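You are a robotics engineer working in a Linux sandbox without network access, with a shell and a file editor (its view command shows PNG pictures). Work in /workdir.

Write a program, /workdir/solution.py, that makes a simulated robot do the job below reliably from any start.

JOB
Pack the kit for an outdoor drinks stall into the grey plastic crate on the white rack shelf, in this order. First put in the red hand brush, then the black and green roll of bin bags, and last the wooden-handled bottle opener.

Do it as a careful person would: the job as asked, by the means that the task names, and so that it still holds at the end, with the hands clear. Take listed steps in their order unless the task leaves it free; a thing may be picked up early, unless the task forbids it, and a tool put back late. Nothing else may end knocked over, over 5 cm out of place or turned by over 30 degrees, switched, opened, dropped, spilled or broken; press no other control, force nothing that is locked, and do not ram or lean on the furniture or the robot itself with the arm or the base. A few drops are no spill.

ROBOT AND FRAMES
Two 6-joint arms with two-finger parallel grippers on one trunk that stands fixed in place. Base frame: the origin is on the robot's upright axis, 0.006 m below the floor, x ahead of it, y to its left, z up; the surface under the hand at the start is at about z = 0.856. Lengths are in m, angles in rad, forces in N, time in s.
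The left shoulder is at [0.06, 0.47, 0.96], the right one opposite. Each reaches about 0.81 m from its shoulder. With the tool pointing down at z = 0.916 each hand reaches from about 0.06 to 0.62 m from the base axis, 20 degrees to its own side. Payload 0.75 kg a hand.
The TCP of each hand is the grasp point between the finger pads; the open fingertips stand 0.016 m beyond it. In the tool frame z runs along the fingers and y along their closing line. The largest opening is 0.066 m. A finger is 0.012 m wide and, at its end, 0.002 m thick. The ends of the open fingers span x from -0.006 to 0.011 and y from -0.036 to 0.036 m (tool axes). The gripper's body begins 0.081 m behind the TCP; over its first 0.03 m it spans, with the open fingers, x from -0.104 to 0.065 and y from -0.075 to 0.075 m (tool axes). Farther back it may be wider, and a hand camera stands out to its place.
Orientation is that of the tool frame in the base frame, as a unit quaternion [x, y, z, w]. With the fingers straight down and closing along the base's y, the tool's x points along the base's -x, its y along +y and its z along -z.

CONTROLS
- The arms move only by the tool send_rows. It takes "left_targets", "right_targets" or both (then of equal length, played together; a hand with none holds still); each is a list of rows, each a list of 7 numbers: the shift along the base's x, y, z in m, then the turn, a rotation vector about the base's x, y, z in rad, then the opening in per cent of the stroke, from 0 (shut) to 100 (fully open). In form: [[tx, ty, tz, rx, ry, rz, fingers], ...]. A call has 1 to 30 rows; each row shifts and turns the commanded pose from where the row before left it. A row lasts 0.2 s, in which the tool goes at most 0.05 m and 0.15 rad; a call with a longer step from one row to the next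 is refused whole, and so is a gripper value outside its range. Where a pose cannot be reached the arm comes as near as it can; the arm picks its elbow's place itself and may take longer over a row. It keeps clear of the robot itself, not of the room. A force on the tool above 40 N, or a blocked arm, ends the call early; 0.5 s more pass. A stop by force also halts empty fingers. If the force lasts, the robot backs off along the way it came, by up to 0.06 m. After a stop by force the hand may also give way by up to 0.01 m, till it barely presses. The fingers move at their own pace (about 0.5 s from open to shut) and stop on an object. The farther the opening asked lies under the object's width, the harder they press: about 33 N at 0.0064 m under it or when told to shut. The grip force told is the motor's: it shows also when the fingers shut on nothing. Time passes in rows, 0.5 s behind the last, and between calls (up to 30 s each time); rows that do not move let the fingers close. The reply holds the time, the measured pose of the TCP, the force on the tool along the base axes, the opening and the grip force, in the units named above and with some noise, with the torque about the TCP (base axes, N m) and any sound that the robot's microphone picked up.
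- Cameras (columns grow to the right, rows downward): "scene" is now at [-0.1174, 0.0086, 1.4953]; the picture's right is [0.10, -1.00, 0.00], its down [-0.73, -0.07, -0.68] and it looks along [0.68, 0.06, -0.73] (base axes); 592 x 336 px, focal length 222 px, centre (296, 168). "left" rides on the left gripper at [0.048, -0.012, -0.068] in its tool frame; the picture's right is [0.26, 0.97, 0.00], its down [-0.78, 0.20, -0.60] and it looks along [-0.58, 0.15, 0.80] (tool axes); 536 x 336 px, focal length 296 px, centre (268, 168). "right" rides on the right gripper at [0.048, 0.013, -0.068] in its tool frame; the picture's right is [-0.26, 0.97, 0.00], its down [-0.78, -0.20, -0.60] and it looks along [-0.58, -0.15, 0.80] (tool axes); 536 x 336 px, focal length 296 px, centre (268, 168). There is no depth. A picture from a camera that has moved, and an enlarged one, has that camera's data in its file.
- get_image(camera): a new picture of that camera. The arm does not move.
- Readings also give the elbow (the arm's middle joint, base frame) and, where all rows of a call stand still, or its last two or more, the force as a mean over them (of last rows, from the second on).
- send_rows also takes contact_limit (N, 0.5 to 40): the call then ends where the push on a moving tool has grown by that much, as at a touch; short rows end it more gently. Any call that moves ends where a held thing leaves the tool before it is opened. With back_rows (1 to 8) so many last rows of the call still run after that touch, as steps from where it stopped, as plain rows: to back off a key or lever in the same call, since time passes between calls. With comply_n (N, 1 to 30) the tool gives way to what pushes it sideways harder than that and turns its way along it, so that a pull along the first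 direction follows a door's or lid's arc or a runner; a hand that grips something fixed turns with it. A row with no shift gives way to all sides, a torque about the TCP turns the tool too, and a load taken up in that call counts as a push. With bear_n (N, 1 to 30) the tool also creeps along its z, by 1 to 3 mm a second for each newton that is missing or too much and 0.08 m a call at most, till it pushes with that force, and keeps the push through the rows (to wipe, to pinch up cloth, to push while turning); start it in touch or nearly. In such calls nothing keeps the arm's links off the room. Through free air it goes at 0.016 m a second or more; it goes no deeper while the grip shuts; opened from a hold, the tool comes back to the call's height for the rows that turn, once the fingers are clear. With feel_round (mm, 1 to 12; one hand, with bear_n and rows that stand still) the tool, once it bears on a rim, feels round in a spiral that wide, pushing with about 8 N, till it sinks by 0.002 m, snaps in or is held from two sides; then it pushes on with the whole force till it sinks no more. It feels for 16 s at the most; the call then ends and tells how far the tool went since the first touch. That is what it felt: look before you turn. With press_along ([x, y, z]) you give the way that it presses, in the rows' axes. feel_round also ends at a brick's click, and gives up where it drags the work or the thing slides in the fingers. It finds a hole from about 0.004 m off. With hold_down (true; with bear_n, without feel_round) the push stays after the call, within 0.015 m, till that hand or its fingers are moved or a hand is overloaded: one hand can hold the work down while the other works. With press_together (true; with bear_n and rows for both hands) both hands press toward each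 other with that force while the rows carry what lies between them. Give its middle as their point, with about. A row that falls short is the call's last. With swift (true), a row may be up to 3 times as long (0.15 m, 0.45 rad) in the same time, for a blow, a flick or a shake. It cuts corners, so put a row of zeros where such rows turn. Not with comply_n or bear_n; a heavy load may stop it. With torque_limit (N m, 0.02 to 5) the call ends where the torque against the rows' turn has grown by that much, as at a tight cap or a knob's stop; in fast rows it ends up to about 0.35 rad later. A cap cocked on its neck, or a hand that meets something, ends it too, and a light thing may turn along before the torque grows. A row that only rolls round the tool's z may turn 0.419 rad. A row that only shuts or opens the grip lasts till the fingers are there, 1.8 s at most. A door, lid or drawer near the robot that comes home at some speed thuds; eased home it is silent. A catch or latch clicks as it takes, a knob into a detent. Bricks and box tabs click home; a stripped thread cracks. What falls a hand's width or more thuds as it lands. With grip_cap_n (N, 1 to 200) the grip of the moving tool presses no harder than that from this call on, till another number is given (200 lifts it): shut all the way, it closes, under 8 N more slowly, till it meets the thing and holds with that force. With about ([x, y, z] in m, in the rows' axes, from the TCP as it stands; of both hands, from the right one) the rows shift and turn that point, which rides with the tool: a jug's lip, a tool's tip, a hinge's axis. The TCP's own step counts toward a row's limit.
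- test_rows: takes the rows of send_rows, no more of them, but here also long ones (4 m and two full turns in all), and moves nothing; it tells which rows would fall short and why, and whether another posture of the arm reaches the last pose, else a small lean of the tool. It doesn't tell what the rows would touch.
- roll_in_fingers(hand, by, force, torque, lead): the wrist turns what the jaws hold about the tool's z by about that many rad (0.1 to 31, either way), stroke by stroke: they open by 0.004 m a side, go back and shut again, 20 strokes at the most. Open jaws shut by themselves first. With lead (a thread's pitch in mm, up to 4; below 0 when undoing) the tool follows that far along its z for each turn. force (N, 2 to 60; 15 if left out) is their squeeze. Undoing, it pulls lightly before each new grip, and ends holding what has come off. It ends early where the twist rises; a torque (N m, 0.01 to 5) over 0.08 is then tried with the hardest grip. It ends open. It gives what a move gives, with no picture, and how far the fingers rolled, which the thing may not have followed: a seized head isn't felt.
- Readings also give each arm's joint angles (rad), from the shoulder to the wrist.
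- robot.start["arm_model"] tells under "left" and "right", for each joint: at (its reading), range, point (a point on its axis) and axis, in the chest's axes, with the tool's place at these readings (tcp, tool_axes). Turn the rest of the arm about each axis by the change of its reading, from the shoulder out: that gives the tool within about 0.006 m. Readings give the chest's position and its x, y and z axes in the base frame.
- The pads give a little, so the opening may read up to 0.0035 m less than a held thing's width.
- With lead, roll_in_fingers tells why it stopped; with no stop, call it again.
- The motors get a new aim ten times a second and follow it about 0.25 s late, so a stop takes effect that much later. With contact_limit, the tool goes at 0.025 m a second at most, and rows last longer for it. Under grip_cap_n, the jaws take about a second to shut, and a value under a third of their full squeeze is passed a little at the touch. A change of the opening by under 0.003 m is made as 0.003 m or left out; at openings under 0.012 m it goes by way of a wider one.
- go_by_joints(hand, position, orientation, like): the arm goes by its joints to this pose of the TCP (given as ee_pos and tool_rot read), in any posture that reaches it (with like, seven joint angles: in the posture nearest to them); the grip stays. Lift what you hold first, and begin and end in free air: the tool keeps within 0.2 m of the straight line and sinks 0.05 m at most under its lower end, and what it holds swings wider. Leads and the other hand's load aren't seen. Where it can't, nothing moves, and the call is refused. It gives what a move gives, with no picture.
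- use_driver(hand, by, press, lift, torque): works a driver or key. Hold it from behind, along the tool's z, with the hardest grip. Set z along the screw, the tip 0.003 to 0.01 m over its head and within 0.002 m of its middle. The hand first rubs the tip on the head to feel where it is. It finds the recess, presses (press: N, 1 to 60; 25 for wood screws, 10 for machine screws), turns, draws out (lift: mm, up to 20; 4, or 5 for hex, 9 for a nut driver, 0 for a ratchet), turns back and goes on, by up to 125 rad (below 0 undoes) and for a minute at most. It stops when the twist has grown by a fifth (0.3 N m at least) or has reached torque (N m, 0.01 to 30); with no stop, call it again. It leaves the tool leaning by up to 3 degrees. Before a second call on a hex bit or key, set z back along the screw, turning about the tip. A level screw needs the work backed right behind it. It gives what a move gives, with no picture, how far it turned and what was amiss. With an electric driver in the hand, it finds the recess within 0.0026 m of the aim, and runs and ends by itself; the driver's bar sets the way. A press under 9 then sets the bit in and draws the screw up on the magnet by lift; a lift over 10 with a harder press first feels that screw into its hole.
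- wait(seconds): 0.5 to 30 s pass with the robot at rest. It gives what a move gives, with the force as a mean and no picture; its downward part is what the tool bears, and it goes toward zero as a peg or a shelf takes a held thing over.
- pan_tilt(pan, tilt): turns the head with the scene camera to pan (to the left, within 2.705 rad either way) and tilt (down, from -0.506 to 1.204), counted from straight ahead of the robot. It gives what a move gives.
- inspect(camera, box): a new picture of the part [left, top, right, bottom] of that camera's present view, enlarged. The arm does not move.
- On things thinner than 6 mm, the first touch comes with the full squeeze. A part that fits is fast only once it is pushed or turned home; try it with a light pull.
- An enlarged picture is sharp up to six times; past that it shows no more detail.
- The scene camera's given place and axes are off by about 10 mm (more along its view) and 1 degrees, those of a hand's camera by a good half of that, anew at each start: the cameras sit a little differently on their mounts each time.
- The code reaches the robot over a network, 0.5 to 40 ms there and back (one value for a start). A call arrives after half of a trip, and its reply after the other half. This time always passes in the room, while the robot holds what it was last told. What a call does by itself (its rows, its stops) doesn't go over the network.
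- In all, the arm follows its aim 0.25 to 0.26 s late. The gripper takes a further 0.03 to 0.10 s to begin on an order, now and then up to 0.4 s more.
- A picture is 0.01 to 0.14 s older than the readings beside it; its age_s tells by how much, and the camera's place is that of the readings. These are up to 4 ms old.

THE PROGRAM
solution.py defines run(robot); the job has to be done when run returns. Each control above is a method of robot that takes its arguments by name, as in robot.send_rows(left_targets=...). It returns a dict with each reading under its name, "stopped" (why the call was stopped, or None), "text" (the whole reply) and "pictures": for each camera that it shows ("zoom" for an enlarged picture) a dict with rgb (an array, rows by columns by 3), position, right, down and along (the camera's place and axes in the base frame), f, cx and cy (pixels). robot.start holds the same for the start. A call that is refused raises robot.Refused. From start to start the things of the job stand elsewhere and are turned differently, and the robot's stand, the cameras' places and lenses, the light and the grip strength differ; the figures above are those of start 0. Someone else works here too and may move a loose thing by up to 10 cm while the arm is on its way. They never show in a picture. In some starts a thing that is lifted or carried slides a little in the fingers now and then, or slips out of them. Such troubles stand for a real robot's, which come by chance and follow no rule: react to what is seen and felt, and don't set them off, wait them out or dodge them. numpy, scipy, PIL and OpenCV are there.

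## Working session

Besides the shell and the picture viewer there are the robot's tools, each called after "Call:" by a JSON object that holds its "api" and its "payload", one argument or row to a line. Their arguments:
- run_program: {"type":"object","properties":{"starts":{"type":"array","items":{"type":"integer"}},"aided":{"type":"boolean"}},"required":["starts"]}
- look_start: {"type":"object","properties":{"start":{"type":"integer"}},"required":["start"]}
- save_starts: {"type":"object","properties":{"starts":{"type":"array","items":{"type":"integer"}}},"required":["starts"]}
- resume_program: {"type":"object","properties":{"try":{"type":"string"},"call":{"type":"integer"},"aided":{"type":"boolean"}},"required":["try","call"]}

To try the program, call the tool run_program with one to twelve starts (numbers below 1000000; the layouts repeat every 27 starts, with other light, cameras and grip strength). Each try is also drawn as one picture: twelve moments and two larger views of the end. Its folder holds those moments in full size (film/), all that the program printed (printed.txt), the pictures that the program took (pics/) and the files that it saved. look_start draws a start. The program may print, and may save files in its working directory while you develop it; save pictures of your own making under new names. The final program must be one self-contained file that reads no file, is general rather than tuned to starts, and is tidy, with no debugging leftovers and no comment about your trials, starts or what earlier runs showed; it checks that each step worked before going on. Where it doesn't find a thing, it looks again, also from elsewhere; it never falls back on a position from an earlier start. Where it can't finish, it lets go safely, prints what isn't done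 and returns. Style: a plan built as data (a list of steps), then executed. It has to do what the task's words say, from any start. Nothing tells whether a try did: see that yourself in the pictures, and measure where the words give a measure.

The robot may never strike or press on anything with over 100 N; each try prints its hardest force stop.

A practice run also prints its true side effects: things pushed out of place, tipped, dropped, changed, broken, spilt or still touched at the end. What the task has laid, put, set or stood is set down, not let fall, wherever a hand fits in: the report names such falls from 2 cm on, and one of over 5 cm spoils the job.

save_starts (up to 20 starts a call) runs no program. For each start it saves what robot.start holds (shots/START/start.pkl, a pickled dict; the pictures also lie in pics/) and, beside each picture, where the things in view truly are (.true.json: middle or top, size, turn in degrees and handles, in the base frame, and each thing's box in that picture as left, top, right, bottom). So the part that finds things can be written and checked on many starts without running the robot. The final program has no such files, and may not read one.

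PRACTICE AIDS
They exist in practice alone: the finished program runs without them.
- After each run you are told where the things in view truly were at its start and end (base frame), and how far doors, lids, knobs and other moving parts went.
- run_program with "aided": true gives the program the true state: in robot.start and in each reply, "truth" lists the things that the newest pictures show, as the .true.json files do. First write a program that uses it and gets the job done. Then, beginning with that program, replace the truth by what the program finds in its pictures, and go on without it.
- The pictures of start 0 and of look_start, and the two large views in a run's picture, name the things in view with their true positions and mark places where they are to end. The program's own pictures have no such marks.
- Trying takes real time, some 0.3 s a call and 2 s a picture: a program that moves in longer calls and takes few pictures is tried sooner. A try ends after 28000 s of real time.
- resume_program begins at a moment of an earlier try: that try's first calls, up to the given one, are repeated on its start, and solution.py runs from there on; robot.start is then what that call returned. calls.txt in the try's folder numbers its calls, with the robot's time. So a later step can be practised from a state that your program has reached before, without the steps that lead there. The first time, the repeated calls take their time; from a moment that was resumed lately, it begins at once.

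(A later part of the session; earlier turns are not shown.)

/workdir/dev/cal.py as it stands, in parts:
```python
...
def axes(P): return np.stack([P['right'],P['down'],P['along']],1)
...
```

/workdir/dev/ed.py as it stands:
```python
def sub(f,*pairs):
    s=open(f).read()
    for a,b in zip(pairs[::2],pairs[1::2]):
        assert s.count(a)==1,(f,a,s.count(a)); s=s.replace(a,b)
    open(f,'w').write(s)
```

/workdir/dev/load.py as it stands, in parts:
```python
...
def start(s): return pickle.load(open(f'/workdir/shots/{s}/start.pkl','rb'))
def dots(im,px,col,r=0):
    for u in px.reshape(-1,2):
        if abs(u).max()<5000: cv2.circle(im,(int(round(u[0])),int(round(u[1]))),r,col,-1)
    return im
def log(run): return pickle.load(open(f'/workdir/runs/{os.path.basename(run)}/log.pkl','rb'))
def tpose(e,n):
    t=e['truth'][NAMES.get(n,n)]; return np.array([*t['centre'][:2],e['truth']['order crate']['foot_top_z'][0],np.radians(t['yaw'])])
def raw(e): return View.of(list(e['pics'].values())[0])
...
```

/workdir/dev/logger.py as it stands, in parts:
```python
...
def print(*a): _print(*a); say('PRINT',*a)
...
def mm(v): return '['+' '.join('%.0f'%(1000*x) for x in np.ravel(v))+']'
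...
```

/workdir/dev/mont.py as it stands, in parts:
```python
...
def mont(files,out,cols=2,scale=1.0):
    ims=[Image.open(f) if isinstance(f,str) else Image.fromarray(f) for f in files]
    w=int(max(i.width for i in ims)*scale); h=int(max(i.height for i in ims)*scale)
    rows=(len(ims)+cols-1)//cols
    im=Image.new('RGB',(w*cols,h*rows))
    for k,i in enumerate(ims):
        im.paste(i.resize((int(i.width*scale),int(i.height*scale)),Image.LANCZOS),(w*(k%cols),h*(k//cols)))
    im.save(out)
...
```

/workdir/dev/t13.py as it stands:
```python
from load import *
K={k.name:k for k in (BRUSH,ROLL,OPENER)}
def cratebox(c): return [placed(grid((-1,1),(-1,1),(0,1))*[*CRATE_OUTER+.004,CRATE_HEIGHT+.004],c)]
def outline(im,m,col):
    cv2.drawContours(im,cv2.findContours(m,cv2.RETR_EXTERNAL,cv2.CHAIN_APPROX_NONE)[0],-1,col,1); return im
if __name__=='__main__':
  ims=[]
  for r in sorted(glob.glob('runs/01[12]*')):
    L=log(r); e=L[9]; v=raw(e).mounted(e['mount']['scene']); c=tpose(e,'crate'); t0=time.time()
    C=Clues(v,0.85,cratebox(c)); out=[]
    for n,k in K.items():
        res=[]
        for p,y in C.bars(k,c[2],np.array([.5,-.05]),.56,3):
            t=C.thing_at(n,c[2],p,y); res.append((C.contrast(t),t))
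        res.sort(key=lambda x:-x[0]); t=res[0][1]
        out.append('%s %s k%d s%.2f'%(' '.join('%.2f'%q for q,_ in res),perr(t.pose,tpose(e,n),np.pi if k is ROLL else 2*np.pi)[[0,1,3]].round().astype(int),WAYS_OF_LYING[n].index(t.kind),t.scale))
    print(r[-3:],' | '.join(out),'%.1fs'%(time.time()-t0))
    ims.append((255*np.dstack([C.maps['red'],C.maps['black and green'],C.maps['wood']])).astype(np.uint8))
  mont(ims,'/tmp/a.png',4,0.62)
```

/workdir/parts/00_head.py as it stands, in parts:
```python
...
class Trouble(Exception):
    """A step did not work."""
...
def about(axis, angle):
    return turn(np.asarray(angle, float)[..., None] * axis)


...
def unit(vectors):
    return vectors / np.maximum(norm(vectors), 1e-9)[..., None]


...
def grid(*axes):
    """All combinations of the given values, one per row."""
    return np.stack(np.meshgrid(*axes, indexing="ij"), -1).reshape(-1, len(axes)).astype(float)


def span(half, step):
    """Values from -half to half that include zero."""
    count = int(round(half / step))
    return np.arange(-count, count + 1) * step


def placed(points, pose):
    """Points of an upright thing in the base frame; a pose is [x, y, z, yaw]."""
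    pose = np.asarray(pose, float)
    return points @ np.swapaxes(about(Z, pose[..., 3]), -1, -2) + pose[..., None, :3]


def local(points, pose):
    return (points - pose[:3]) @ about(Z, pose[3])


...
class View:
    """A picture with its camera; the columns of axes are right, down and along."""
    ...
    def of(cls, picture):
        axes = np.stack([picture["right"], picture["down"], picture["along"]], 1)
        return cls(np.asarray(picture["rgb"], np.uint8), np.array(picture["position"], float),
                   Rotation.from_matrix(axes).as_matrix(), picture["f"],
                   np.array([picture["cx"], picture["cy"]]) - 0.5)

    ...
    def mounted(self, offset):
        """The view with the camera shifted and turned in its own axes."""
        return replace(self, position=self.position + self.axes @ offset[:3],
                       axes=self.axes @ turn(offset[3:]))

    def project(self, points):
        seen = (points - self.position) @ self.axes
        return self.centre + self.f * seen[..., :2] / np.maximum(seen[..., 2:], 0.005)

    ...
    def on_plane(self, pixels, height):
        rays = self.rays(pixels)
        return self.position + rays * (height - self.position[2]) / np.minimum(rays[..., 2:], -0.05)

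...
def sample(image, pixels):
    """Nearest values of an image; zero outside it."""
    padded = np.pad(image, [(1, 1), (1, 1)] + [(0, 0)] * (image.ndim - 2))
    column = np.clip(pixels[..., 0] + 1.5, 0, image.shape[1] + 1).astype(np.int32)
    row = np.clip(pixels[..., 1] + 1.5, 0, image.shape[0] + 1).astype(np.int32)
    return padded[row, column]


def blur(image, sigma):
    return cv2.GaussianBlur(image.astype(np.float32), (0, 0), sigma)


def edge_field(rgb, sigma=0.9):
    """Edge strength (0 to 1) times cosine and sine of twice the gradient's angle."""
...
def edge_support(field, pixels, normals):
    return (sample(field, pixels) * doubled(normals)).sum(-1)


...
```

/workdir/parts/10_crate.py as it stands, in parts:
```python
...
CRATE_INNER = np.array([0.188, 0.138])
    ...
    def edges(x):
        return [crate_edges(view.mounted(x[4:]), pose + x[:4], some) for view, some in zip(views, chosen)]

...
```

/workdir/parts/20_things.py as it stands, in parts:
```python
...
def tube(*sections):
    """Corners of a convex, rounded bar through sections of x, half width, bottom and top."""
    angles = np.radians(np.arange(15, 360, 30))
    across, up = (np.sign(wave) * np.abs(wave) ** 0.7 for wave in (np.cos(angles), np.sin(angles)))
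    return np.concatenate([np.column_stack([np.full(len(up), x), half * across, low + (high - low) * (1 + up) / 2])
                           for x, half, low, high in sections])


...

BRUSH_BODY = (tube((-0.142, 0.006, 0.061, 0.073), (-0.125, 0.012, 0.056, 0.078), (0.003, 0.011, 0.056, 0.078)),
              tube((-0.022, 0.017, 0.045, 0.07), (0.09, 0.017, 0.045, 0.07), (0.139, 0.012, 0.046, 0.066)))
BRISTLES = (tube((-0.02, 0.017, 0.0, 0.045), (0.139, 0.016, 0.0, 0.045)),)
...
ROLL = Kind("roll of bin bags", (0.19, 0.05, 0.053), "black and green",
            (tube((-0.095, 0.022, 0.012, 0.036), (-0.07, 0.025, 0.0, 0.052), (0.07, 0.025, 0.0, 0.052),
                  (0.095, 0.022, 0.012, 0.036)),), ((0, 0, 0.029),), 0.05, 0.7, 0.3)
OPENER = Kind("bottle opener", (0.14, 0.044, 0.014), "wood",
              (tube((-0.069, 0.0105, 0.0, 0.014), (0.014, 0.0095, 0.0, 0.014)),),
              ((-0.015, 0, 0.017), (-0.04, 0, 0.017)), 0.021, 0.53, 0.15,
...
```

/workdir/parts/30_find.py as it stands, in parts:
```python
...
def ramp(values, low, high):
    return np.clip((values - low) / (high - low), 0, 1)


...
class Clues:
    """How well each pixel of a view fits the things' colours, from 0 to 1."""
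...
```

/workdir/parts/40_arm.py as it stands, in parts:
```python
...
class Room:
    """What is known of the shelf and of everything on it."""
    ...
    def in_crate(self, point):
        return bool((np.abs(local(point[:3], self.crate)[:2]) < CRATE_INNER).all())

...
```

View /tmp/a.png

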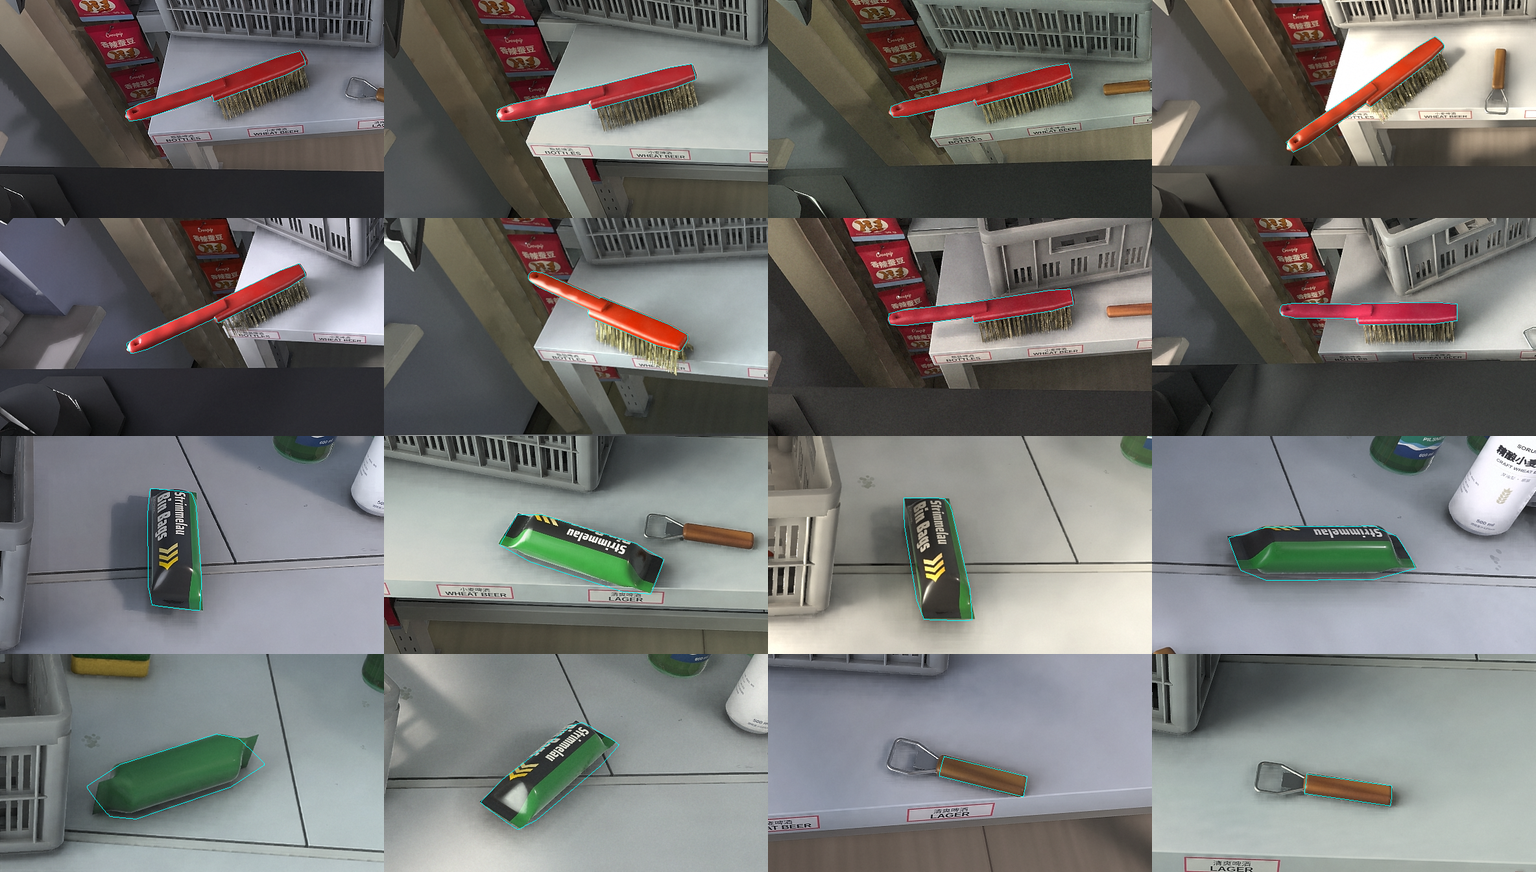

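```bash
cd /workdir && python3 - <<'E'
import sys; sys.path.insert(0,'dev')
from ed import sub
sub('parts/20_things.py','''tube((-0.142, 0.006, 0.061, 0.073), (-0.125, 0.012, 0.056, 0.078), (0.003, 0.011, 0.056, 0.078)),
              tube((-0.022, 0.017, 0.045, 0.07), (0.09, 0.017, 0.045, 0.07), (0.139, 0.012, 0.046, 0.066)))''',
'''tube((-0.14, 0.007, 0.062, 0.078), (-0.12, 0.011, 0.058, 0.08), (0.002, 0.0105, 0.053, 0.075)),
              tube((-0.018, 0.017, 0.046, 0.068), (0.104, 0.017, 0.046, 0.069), (0.138, 0.013, 0.049, 0.068)))''',
'''(tube((-0.095, 0.022, 0.012, 0.036), (-0.07, 0.025, 0.0, 0.052), (0.07, 0.025, 0.0, 0.052),
                  (0.095, 0.022, 0.012, 0.036)),)''','''(tube((-0.094, 0.023, 0.02, 0.031), (-0.06, 0.0255, 0.0, 0.052), (0.06, 0.0255, 0.0, 0.052),
                  (0.094, 0.023, 0.02, 0.031)),)''',
'(-0.069, 0.0105, 0.0, 0.014), (0.014, 0.0095, 0.0, 0.014)','(-0.068, 0.01, 0.0, 0.014), (0.016, 0.01, 0.0, 0.014)')
E
cat > parts/35_rack.py <<'E'


# ---------------------------------------------------------------- finding the rack

SHELF_THICKNESS = 0.02
SEAM_DEPTH = 0.25
POST_DEPTH = 0.31


def find_edge(view, crate):
    """The shelf's front edge as its inward normal and its distance from the robot."""
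    level, field = blur(np.log(view.rgb.min(2) + 10.0), 1.0), blur(edge_field(view.rgb), 0.6)
    yaw, distance = grid(span(0.25, 0.004), np.arange(0.14, crate[0] - 0.14, 0.002)).T
    normals = about(Z, yaw) @ X
    lines = (distance[:, None] * normals)[:, None] + np.linspace(-0.5, 0.2, 60)[:, None] * np.cross(Z, normals)[:, None]

    def seen(depth, drop):
        return view.edges(lines + depth * normals[:, None] + (crate[2] - drop) * Z, np.cross(Z, normals)[:, None])

    def brightness(depth, drop):
        return sample(level, seen(depth, drop)[0])

    support = sum(weight * edge_support(field, *seen(depth, drop)).mean(1) for weight, depth, drop
                  in ((1, 0, SHELF_THICKNESS), (0.5, 0, 0), (0.5, SEAM_DEPTH, 0), (-0.5, 0.012, 0)))
    plain = np.ptp([brightness(depth, 0) for depth in np.arange(0.008, 0.1, 0.01)], axis=0) < 0.25
    step = ramp(brightness(0.015, 0) - brightness(-0.012, SHELF_THICKNESS), 0, 0.3)
    best = np.argmax(support + (plain * step).mean(1))
    if support[best] < 0.4:
        raise Trouble("the shelf's front edge is not to be seen")
    return np.array([*normals[best, :2], distance[best]])


def find_post(view, shelf, edge):
    """The rack's left post, found by the strip of red packets that hangs on it."""
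    inward = np.array([*edge[:2], 0])
    feet = (edge[2] + POST_DEPTH) * inward + np.arange(0.1, 0.65, 0.004)[:, None] * np.cross(Z, inward)
    strip = feet[:, None] - 0.03 * inward + (shelf + np.arange(-0.1, 0.12, 0.005))[:, None] * Z
    redness = sample(Clues(view, 0.8).maps["red"], view.project(strip)).mean(1)
    redness = np.convolve(redness, np.ones(21) / 21, "same")
    if redness.max() < 0.2:
        raise Trouble("the rack's post is not to be seen")
    return feet[redness.argmax(), :2]
E
cat > dev/t15.py <<'E'
from t13 import *
ims=[]
for r in sorted(glob.glob('runs/01[12]*')):
    L=log(r); e=L[9]; v=raw(e).mounted(e['mount']['scene']); c=tpose(e,'crate'); t0=time.time()
    ed=find_edge(v,c); post=find_post(v,c[2],ed); g=e['room']['edge']
    print(r[-3:],mm(ed),mm(ed-g),mm(post-e['room']['pillars'][0][0]),'%.1fs'%(time.time()-t0))
    n=np.r_[ed[:2],0]; P=ed[2]*n+np.linspace(-.6,.5,40)[:,None]*np.cross(Z,n)+c[2]*Z
    im=dots(v.rgb.copy(),v.project(P),(255,0,255),1); dots(im,v.project(P+.25*n),(0,255,255),1); dots(im,v.project(np.r_[post,c[2]]+np.arange(0,.5,.02)[:,None]*Z),(0,255,0),1); ims.append(im)
mont(ims[::2],'/tmp/a.png',3,.85)
n=np.r_[ed[:2],0]; fr=np.r_[post,c[2],np.arctan2(n[1],n[0])]
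for k,t in e['truth'].items():
    if t['centre'][2]>.8 and t['centre'][0]<1.1 and abs(t['centre'][1])<.9: print(k,mm(local(np.array(t['centre']),fr)),mm(t['size']),end='; ')
E
export OMP_NUM_THREADS=1 OPENBLAS_NUM_THREADS=1; python3 dev/t15.py
```

```text
t13 [995 104 258] [-0 4 22] [20 -2] 1.9s
t22 [999 -32 276] [0 8 -1] [-5 -1] 2.7s
t24 [996 92 242] [-0 2 20] [19 1] 1.6s
t54 [1000 12 244] [-0 2 3] [2 -11] 2.3s
t55 [999 -44 222] [1 16 18] [12 -7] 2.3s
t57 [995 -100 244] [0 1 1] [-1 -13] 2.5s
t58 [995 96 244] [-1 6 18] [16 -3] 2.0s
t59 [1000 16 198] [-0 6 28] [26 13] 1.7s
t63 [995 104 232] [1 -7 -1] [2 -6] 2.5s
t66 [998 -68 306] [0 2 18] [17 -1] 2.7s
t73 [1000 4 176] [1 -46 -139] [-119 -73] 2.3s
t74 [1000 -8 222] [0 22 21] [12 -4] 2.0s
hand brush [-274 -256 39] [284 36 78]; order crate [75 -299 85] [400 300 170]; roll of bin bags [-55 -769 26] [190 50 53]; bottle opener [-232 -624 6] [129 40 13]; Traceback (most recent call last):
  File "/workdir/dev/t15.py", line 12, in <module>
    if t['centre'][2]>.8 and t['centre'][0]<1.1 and abs(t['centre'][1])<.9: print(k,mm(local(np.array(t['centre']),fr)),mm(t['size']),end='; ')
                                                                                                                           ~^^^^^^^^
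KeyError: 'size'
```

View /tmp/a.png

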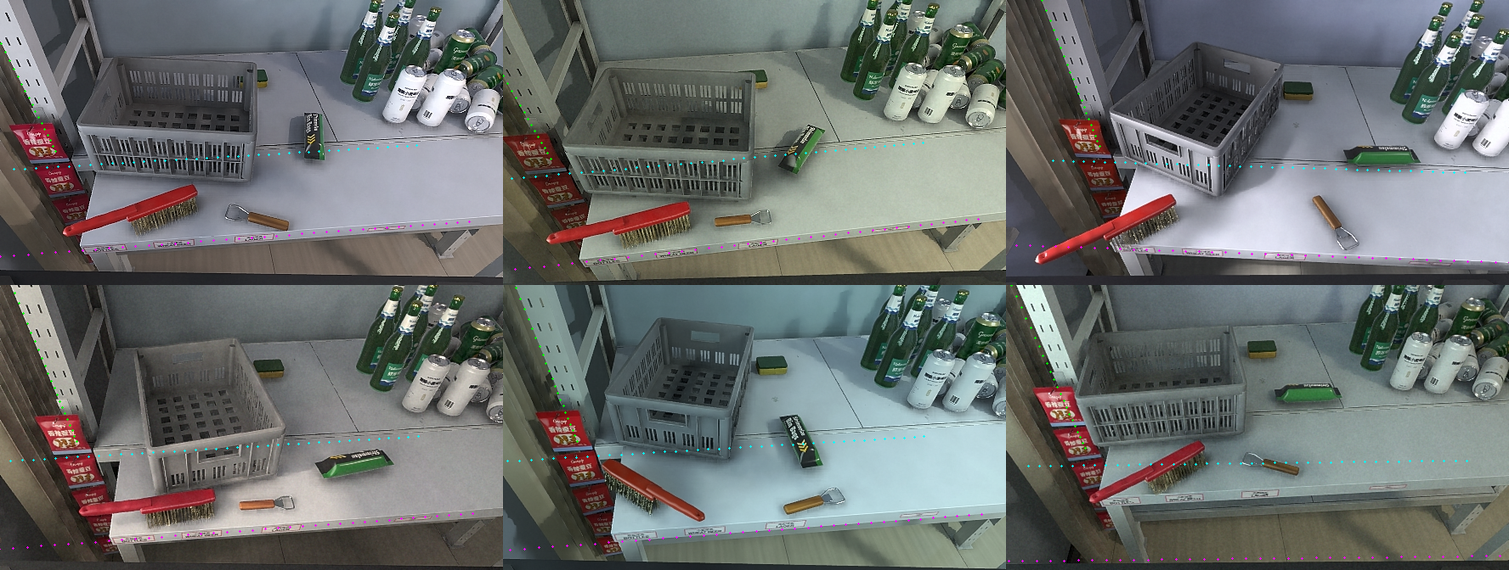

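```bash
cd /workdir && cat > dev/t16.py <<'E'
from t13 import *
ims=[]
for r in sorted(glob.glob('runs/01[12]*')):
    L=log(r); e=L[9]; v=raw(e).mounted(e['mount']['scene']); c=tpose(e,'crate'); g=e['room']['edge']; post=e['room']['pillars'][0][0]
    fr=np.r_[post,c[2],np.arctan2(g[1],g[0])]
    xs=np.arange(.1,-.42,-.002); ys=np.arange(.16,-.6,-.002)
    px=v.project(placed(grid(xs,ys,[0]),fr)).reshape(len(xs),len(ys),2).astype(np.float32)
    im=cv2.remap(v.rgb,px,None,cv2.INTER_CUBIC); im[50,::8]=(0,255,0); im[205,::8]=(255,0,255); im[::8,80]=(0,255,0); ims.append(im)
mont(ims,'/tmp/a.png',4,1)
for k,t in e['truth'].items(): print(k,mm(local(np.array(t['centre']),fr)),end='; ')
E
export OMP_NUM_THREADS=1 OPENBLAS_NUM_THREADS=1; python3 dev/t16.py
```

```text
hand brush [-256 -266 39]; order crate [94 -301 85]; roll of bin bags [-26 -774 26]; bottle opener [-206 -633 6]; right curtain [-30 133 359]; bean packet [-25 0 60]; ring pull [58 -1089 163]; wheat beer can [81 -992 83]; 
```

View /tmp/a.png

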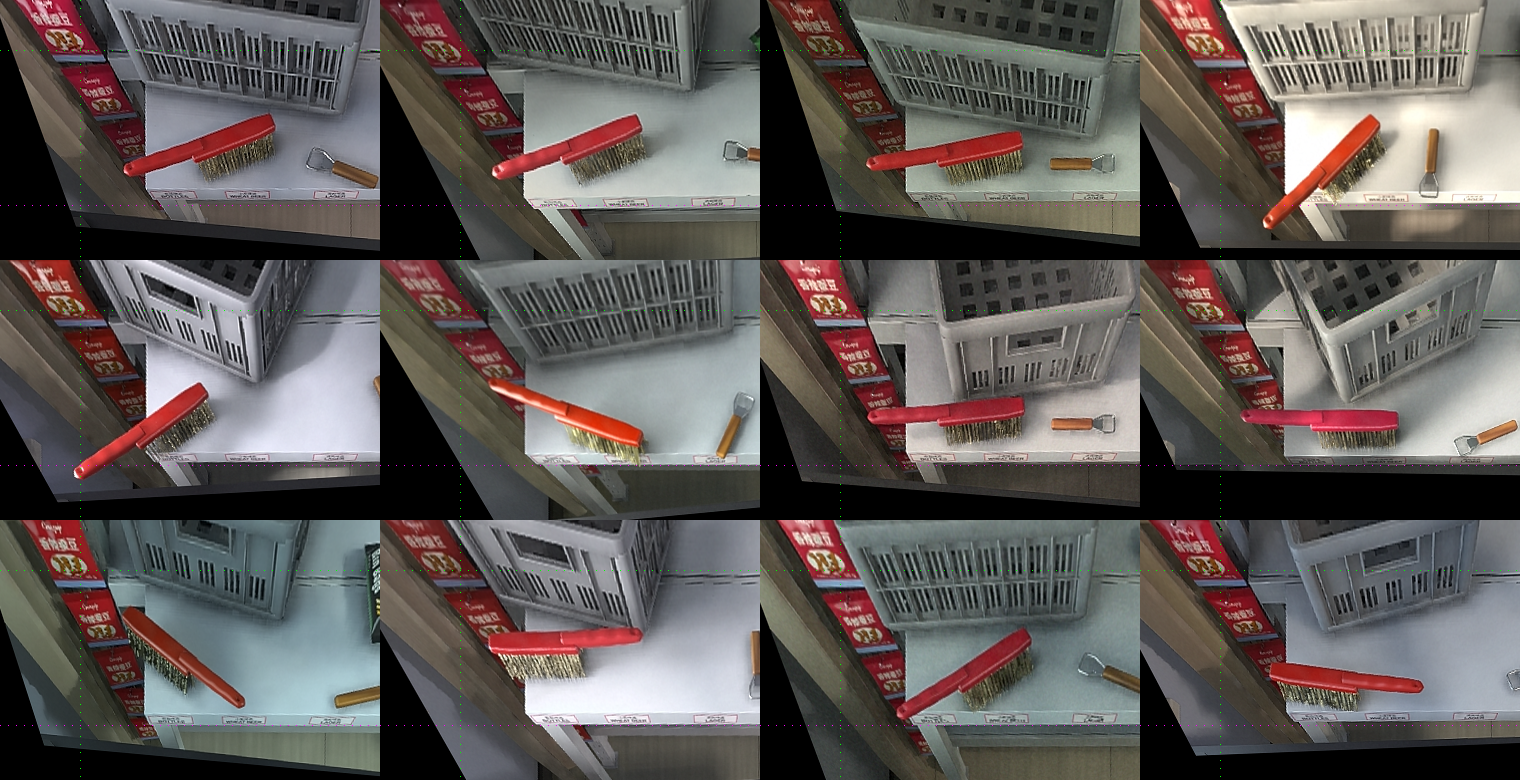

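```bash
cd /workdir && cat > parts/35_rack.py <<'E'


# ---------------------------------------------------------------- finding the rack and the fingers

FRONT_FACE = 0.04
SEAM_DEPTH = 0.265
POST_DEPTH = 0.282


def find_edge(view, crate):
    """The shelf's front edge as its inward normal and its distance from the robot.

    The edge has the front face's lower rim before it and a plain stretch up to a seam behind it.
    """
    level, field = blur(np.log(view.rgb.min(2) + 10.0), 0.7), blur(edge_field(view.rgb), 0.6)
    step, best = 0.002, (0.5, None)
    distances = np.arange(0.08, 0.8, step)
    edges = np.flatnonzero((distances > 0.15) & (distances < min(crate[0] - 0.14, 0.5)))
    slope = (distances[edges] - view.position[0]) / (view.position[2] - crate[2] + FRONT_FACE)
    rims, seams = edges - np.round(FRONT_FACE * slope / step).astype(int), edges + round(SEAM_DEPTH / step)
    for frame in about(Z, span(0.25, 0.005)):
        lines = grid(distances, np.linspace(-0.55, 0.2, 75), [crate[2]]).reshape(len(distances), -1, 3) @ frame.T
        pixels, normals = view.edges(lines, frame[:, 1])
        support, bright = edge_support(field, pixels, normals).mean(1), sample(level, pixels)
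        groove = ramp(np.minimum(np.roll(bright, 6, 0), np.roll(bright, -6, 0)) - bright, 0.03, 0.12).mean(1)
        plain = np.abs(bright[edges + 5] - bright[edges + 35]) < 0.25
        score = (support[rims[:, None] + np.arange(-1, 2)].mean(1) + 1.5 * groove[seams[:, None] + np.arange(-4, 5)].max(1)
                 + 0.5 * (plain * ramp(bright[edges + 5] - bright[rims - 4], 0, 0.3)).mean(1)
                 - support[edges[:, None] + np.arange(8, 70)].max(1))
        best = max(best, (score.max(), [*frame[:2, 0], distances[edges[score.argmax()]]]), key=lambda item: item[0])
    if best[1] is None:
        raise Trouble("the shelf's front edge is not to be seen")
    return np.array(best[1])


def find_post(view, shelf, edge):
    """The rack's left post, found by the strip of red packets that hangs on it."""
    inward = np.array([*edge[:2], 0])
    feet = (edge[2] + POST_DEPTH) * inward + np.arange(0.1, 0.65, 0.004)[:, None] * np.cross(Z, inward)
    strip = feet[:, None] - 0.025 * inward + (shelf + np.arange(-0.1, 0.12, 0.005))[:, None] * Z
    redness = sample(Clues(view, 0.8).maps["red"], view.project(strip)).mean(1)
    redness = np.convolve(redness, np.ones(27) / 27, "same")
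    if redness.max() < 0.2:
        raise Trouble("the rack's post is not to be seen")
    return feet[redness.argmax(), :2]


FINGER_OUTLINES = np.array([
    [[0.0247, -0.034, -0.0307], [0.0061, -0.034, 0.0221], [-0.0053, -0.034, 0.0223], [-0.0093, -0.034, -0.024]],
    [[0.021, 0.034, -0.0253], [0.0067, 0.034, 0.0191], [-0.0035, 0.034, 0.0191], [-0.0121, 0.034, -0.0198]]])


def finger_outlines(hand):
    """The open fingers in the tool frame, as the hand's camera sees them."""
    return FINGER_OUTLINES * [1, 1 if hand == "left" else -1, 1]


def finger_shapes(hand, position, rotation):
    """Convex parts that cover the open fingers in the hand's picture."""
    tips = finger_outlines(hand)
    roots = tips[:, [0, 3]] + 0.7 * (tips[:, [0, 3]] - tips[:, [1, 2]])
    return position + np.concatenate([tips, roots, roots * [1, 2, 1]], 1) @ rotation.T


def hand_camera_offset(hand, view, position, rotation):
    """The shift of the hand's camera, in its own axes, that puts the fingers where they are seen."""
    outlines = position + finger_outlines(hand) @ rotation.T
    shares = (np.arange(12)[:, None] + 0.5) / 12
    starts, runs = outlines[:, :-1].reshape(-1, 1, 3), np.diff(outlines, axis=1).reshape(-1, 1, 3)
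    points, directions = (starts + shares * runs).reshape(-1, 3), unit(np.repeat(runs, 12, 1)).reshape(-1, 3)
    field, shift = edge_field(view.rgb), np.zeros(3)
    for reach, step, sigma in ((0.015, 0.0015, 3), (0.002, 0.0004, 0.8)):
        shifts = shift + grid(*[span(reach, step)] * 3) @ rotation.T
        support = edge_support(blur(field, sigma), *view.edges(points + shifts[:, None], directions)).mean(1)
        shift = shifts[support.argmax()]
    return support.max(), np.concatenate([-shift @ view.axes, np.zeros(3)])
E
python3 - <<'E'
import sys; sys.path.insert(0,'dev')
s=open('dev/t15.py').read().split('n=np.r_[ed[:2],0]; fr')[0]
s+='''
E=[]
for s in range(40):
    T={t['name']:t for t in json.load(open(f'shots/{s}/pics/000_scene.true.json'))['things']}
    if 'right curtain' not in T: continue
    ax=unit(np.array(T['right curtain']['axis'][:2])); g=np.r_[ax,np.array(T['right curtain']['centre'][:2])@ax-.252]
    c=np.r_[T['order crate']['centre'][:2],T['order crate']['foot_top_z'][0],0]
    try: E.append((find_edge(View.of(start(s)['pictures']['scene']),c)-g)[1:])
    except Trouble: print('none',s)
print(mm(np.array(E).T[0]),mm(np.array(E).T[1]))
'''
open('dev/t15.py','w').write(s)
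E
export OMP_NUM_THREADS=1 OPENBLAS_NUM_THREADS=1; python3 dev/t15.py
```

```text
t13 [995 100 270] [-0 0 34] [6 2] 0.3s
t22 [999 -35 298] [0 5 21] [-9 9] 0.3s
t24 [995 95 252] [-0 5 30] [-0 1] 0.3s
t54 [1000 5 270] [0 -5 29] [3 1] 0.3s
t55 [998 -55 230] [0 5 26] [-4 -4] 0.3s
t57 [995 -100 266] [0 1 23] [-6 -4] 0.3s
t58 [995 95 254] [-0 5 28] [-2 -1] 0.3s
t59 [1000 5 208] [0 -5 38] [12 15] 0.3s
t63 [994 110 254] [0 -1 21] [-6 -3] 0.3s
t66 [998 -70 316] [-0 -0 28] [-0 3] 0.3s
t73 [998 55 342] [-0 5 27] [-3 3] 0.3s
t74 [1000 -25 230] [0 5 29] [-1 -1] 0.3s
[-5 5 4 -34 10 -10 15 -25 25 -11 -4 -0 -25 5 30 5 -5 10 25 20 30 15 35 5 -5 0 25 14 26 10 -20 10 -10 0 4 16] [-17 -6 -8 19 18 -10 15 -3 -6 -1 3 -2 2 32 -1 -17 -1 7 15 5 -18 -8 2 -23 -23 -1 4 4 -13 -18 12 7 -9 8 -21 5]
```

```bash
cd /workdir && cat dev/t3.py; grep -h -A6 "roll of bin bags.*crate" runs/01[12]*/out.txt | grep rest | cut -c1-50 | tr '\n' ';'; echo; grep -h -A7 "hand brush.*crate" runs/01[12]*/out.txt | grep rest | cut -c1-40| tr '\n' ';'
cat > dev/t17.py <<'E'
from t13 import *
for r in sorted(glob.glob('runs/01[12]*')):
    L=log(r); print(r[-3:],end=' ')
    for e in L:
        if not e['tag'].startswith('confirm'): continue
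        c=tpose(e,'crate')
        if not Room(c).in_crate(tpose(e,e['tag'][8:])): continue
        v=raw(e); C=Clues(v,.2); o=[]
        for m,h in (('red',.03),('green',.04),('wood',.02)):
            px=np.argwhere(C.maps[m]>.7)[:,::-1]; P=v.on_plane(px,c[2]+h); ok=(abs(local(P,c)[:,:2])<CRATE_INNER).all(1)
            o.append((((P[ok]-v.position)@v.axes[:,2]/v.f)**2).sum()*1e4)
        print(e['tag'][8:12],np.round(o,1),end=' ')
    print()
E
export OMP_NUM_THREADS=1 OPENBLAS_NUM_THREADS=1; python3 dev/t17.py
```

```text
from load import *
def run(a):
    s,_,pull=str(a).partition('-'); s=int(s)
    room=Room(true_pose(s,'crate')-[float(pull or 0)/100,0,0,0])
    for n,k in (('brush',BRUSH),('roll',ROLL),('opener',OPENER)): room.things[k.name]=Thing(k,true_pose(s,n))
    cur=true_thing(s,'right curtain') or dict(axis=[1.,0],centre=[.6,.58]); ax=np.array(cur['axis'][:2]); ax/=norm(ax); lat=np.array([-ax[1],ax[0]])
    post=np.array(cur['centre'][:2])+0.03*ax-0.133*lat
    room.pillars=[(post,0.06,2)]; room.edge=np.r_[ax,post@ax-0.29]
    pl=Planner(room); out=[]
    order=[BRUSH,ROLL,OPENER]
    for i,k in enumerate(order):
      for it in range(3):
        t0=time.time(); th=room.things[k.name]
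        mv=pl.moves(th,[room.things[q.name] for q in order[i+1:]],RELAY_COST+30*it)
        if not mv: out.append(k.name+' NONE'); break
        best=None
        for c,h,p,d in mv[0]:
            sp=np.concatenate([hand_spheres(k.grip_width),held_spheres(k,p.grip)])
            rc,path=route(room,h,raised(p),raised(d),sp,k.name)
            if best is None or c+rc<best[0]: best=(c+rc,c,h,p,d,path,sp)
        _,c,h,p,d,path,sp=best
        if path is None: out.append('NOPATH'); break
        g=room.gap(*arm_spheres(h,*path,sp),k.name).min()
        gd=room.gap(*pl.swept(k,d[None]),k.name).min(); gp=room.gap(*arm_spheres(h,p.position,p.rotation,hand_spheres(opening(k,True))),k.name)
        inc=room.in_crate(d.pose)
        out.append(h[0]+'~' if not inc else f"{k.name.split()[-1][:3]} {h[0]}{'>' if inc else '~'} c{c:.0f} p{np.degrees(np.arcsin(grips_for(k)[1][p.grip][0,2])):.0f} l{np.degrees(p.lean):.0f}/{np.degrees(d.lean):.0f} g{min(gp,.099)*1000:.0f}/{g*1000:.0f}/{gd*1000:.0f}"+(f' {time.time()-t0:.0f}s' if i==0 else ''))
        room.things[k.name]=Thing(packed_kind(k,d.lean) if inc else k,d.pose)
        if inc: break
    print(a,' | '.join(out),flush=True)
    im=np.full((200,200,3),255,np.uint8)
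    def poly(pose,h,col): 
        q=placed(np.array([[a*h[0],b*h[1],0] for a,b in((-1,-1),(1,-1),(1,1),(-1,1))]),pose)-room.crate[:3]
        cv2.polylines(im,[np.int32(100-q[:,1::-1]*400)],True,col,1,cv2.LINE_AA)
    poly(room.crate,CRATE_INNER,(0,0,0))
    for k,col in zip(order,((255,0,0),(0,150,0),(150,90,0))): poly(room.things[k.name].pose,np.array(room.things[k.name].kind.size)/2,col)
    cv2.putText(im,str(s),(2,14),0,.5,(0,0,0)); return im
if __name__=='__main__':
    from multiprocessing import Pool
    with Pool(2) as P: ims=P.map(run,sys.argv[1:] or range(27),1)
    mont(ims,'pics/a.png',7)
  rest [-1 8 26] 3 tilt 2 crate [1 0 0 17];  rest [-12 4 27] -1 tilt 2 crate [2 0 0 0];  rest [-6 3 27] 1 tilt 2 crate [-1 0 0 0];  rest [-0 -1 27] -1 tilt 2 crate [-3 1 0 0];  rest [-6 -9 24] -2 tilt 56 crate [-1 2 0 0];  rest [-3 1 25] -2 tilt 85 crate [0 0 0 0];  rest [0 2 26] -1 tilt 2 crate [0 0 0 0];  rest [1 7 25] -5 tilt 118 crate [-1 0 0 0];  rest [-0 -5 27] 0 tilt 2 crate [0 0 0 -0];  rest [-8 -8 25] 1 tilt 56 crate [0 0 0 0];  rest [-2 1 26] -3 tilt 2 crate [0 0 0 0];
  rest [-9 -27 18] 0 tilt 90 crate [22 -;  rest [-7 -33 18] 0 tilt 90 crate [2 0 ;  rest [-6 -22 18] 3 tilt 90 crate [-1 0;  rest [-14 -2 18] -2 tilt 90 crate [-3 ;  rest [-6 8 18] -5 tilt 90 crate [-1 2 ;  rest [1 1 18] -5 tilt 90 crate [0 0 0 ;  rest [19 -2 18] -15 tilt 90 crate [0 0;  rest [-2 -31 18] -5 tilt 90 crate [0 0;  rest [-4 6 18] 0 tilt 90 crate [-1 0 0;  rest [-2 7 18] 5 tilt 90 crate [0 0 0 ;  rest [4 -6 18] 1 tilt 90 crate [0 0 0 ;  rest [4 6 18] 1 tilt 90 crate [0 0 0 0;t13 hand [35.  0.  0.] roll [30.   2.6  0. ] bott [45.1  2.8  6.5] 
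t22 hand [25.1  0.   0. ] roll [61.7  0.1  0. ] bott [38.9  2.5 12.5] 
t24 hand [40.2  0.   0. ] roll [5.6 8.5 3.2] bott [51.1  4.7 14.4] 
t54 hand [28.3  0.   0.7] roll [2.1 1.3 3.8] bott [11.6  6.5  8.6] 
t55 hand [31.7  0.   0. ] roll [12.  20.1  1.1] bott [25.  17.1 13.8] 
t57 hand [37.  0.  0.] roll [27.6 25.5  0. ] bott [47.8 20.2  6.7] 
t58 hand [48.6  0.   0. ] 
t59 hand [25.3  0.   0. ] roll [27.   1.7  0. ] bott [41.6  7.6 12.4] 
t63 hand [23.3  0.   0. ] roll [16.8 45.   0. ] bott [31.8 32.9  6.1] 
t66 hand [30.7  0.   0. ] roll [11.6 20.1  0. ] bott [18.8 39.3  8.5] 
t73 hand [39.  0.  0.] roll [ 7.4 18.6  2. ] bott [46.8  0.4 16.9] 
t74 hand [34.6  0.   0. ] roll [27.3  0.   0.6] bott [47.8  1.8  3.2] 
```

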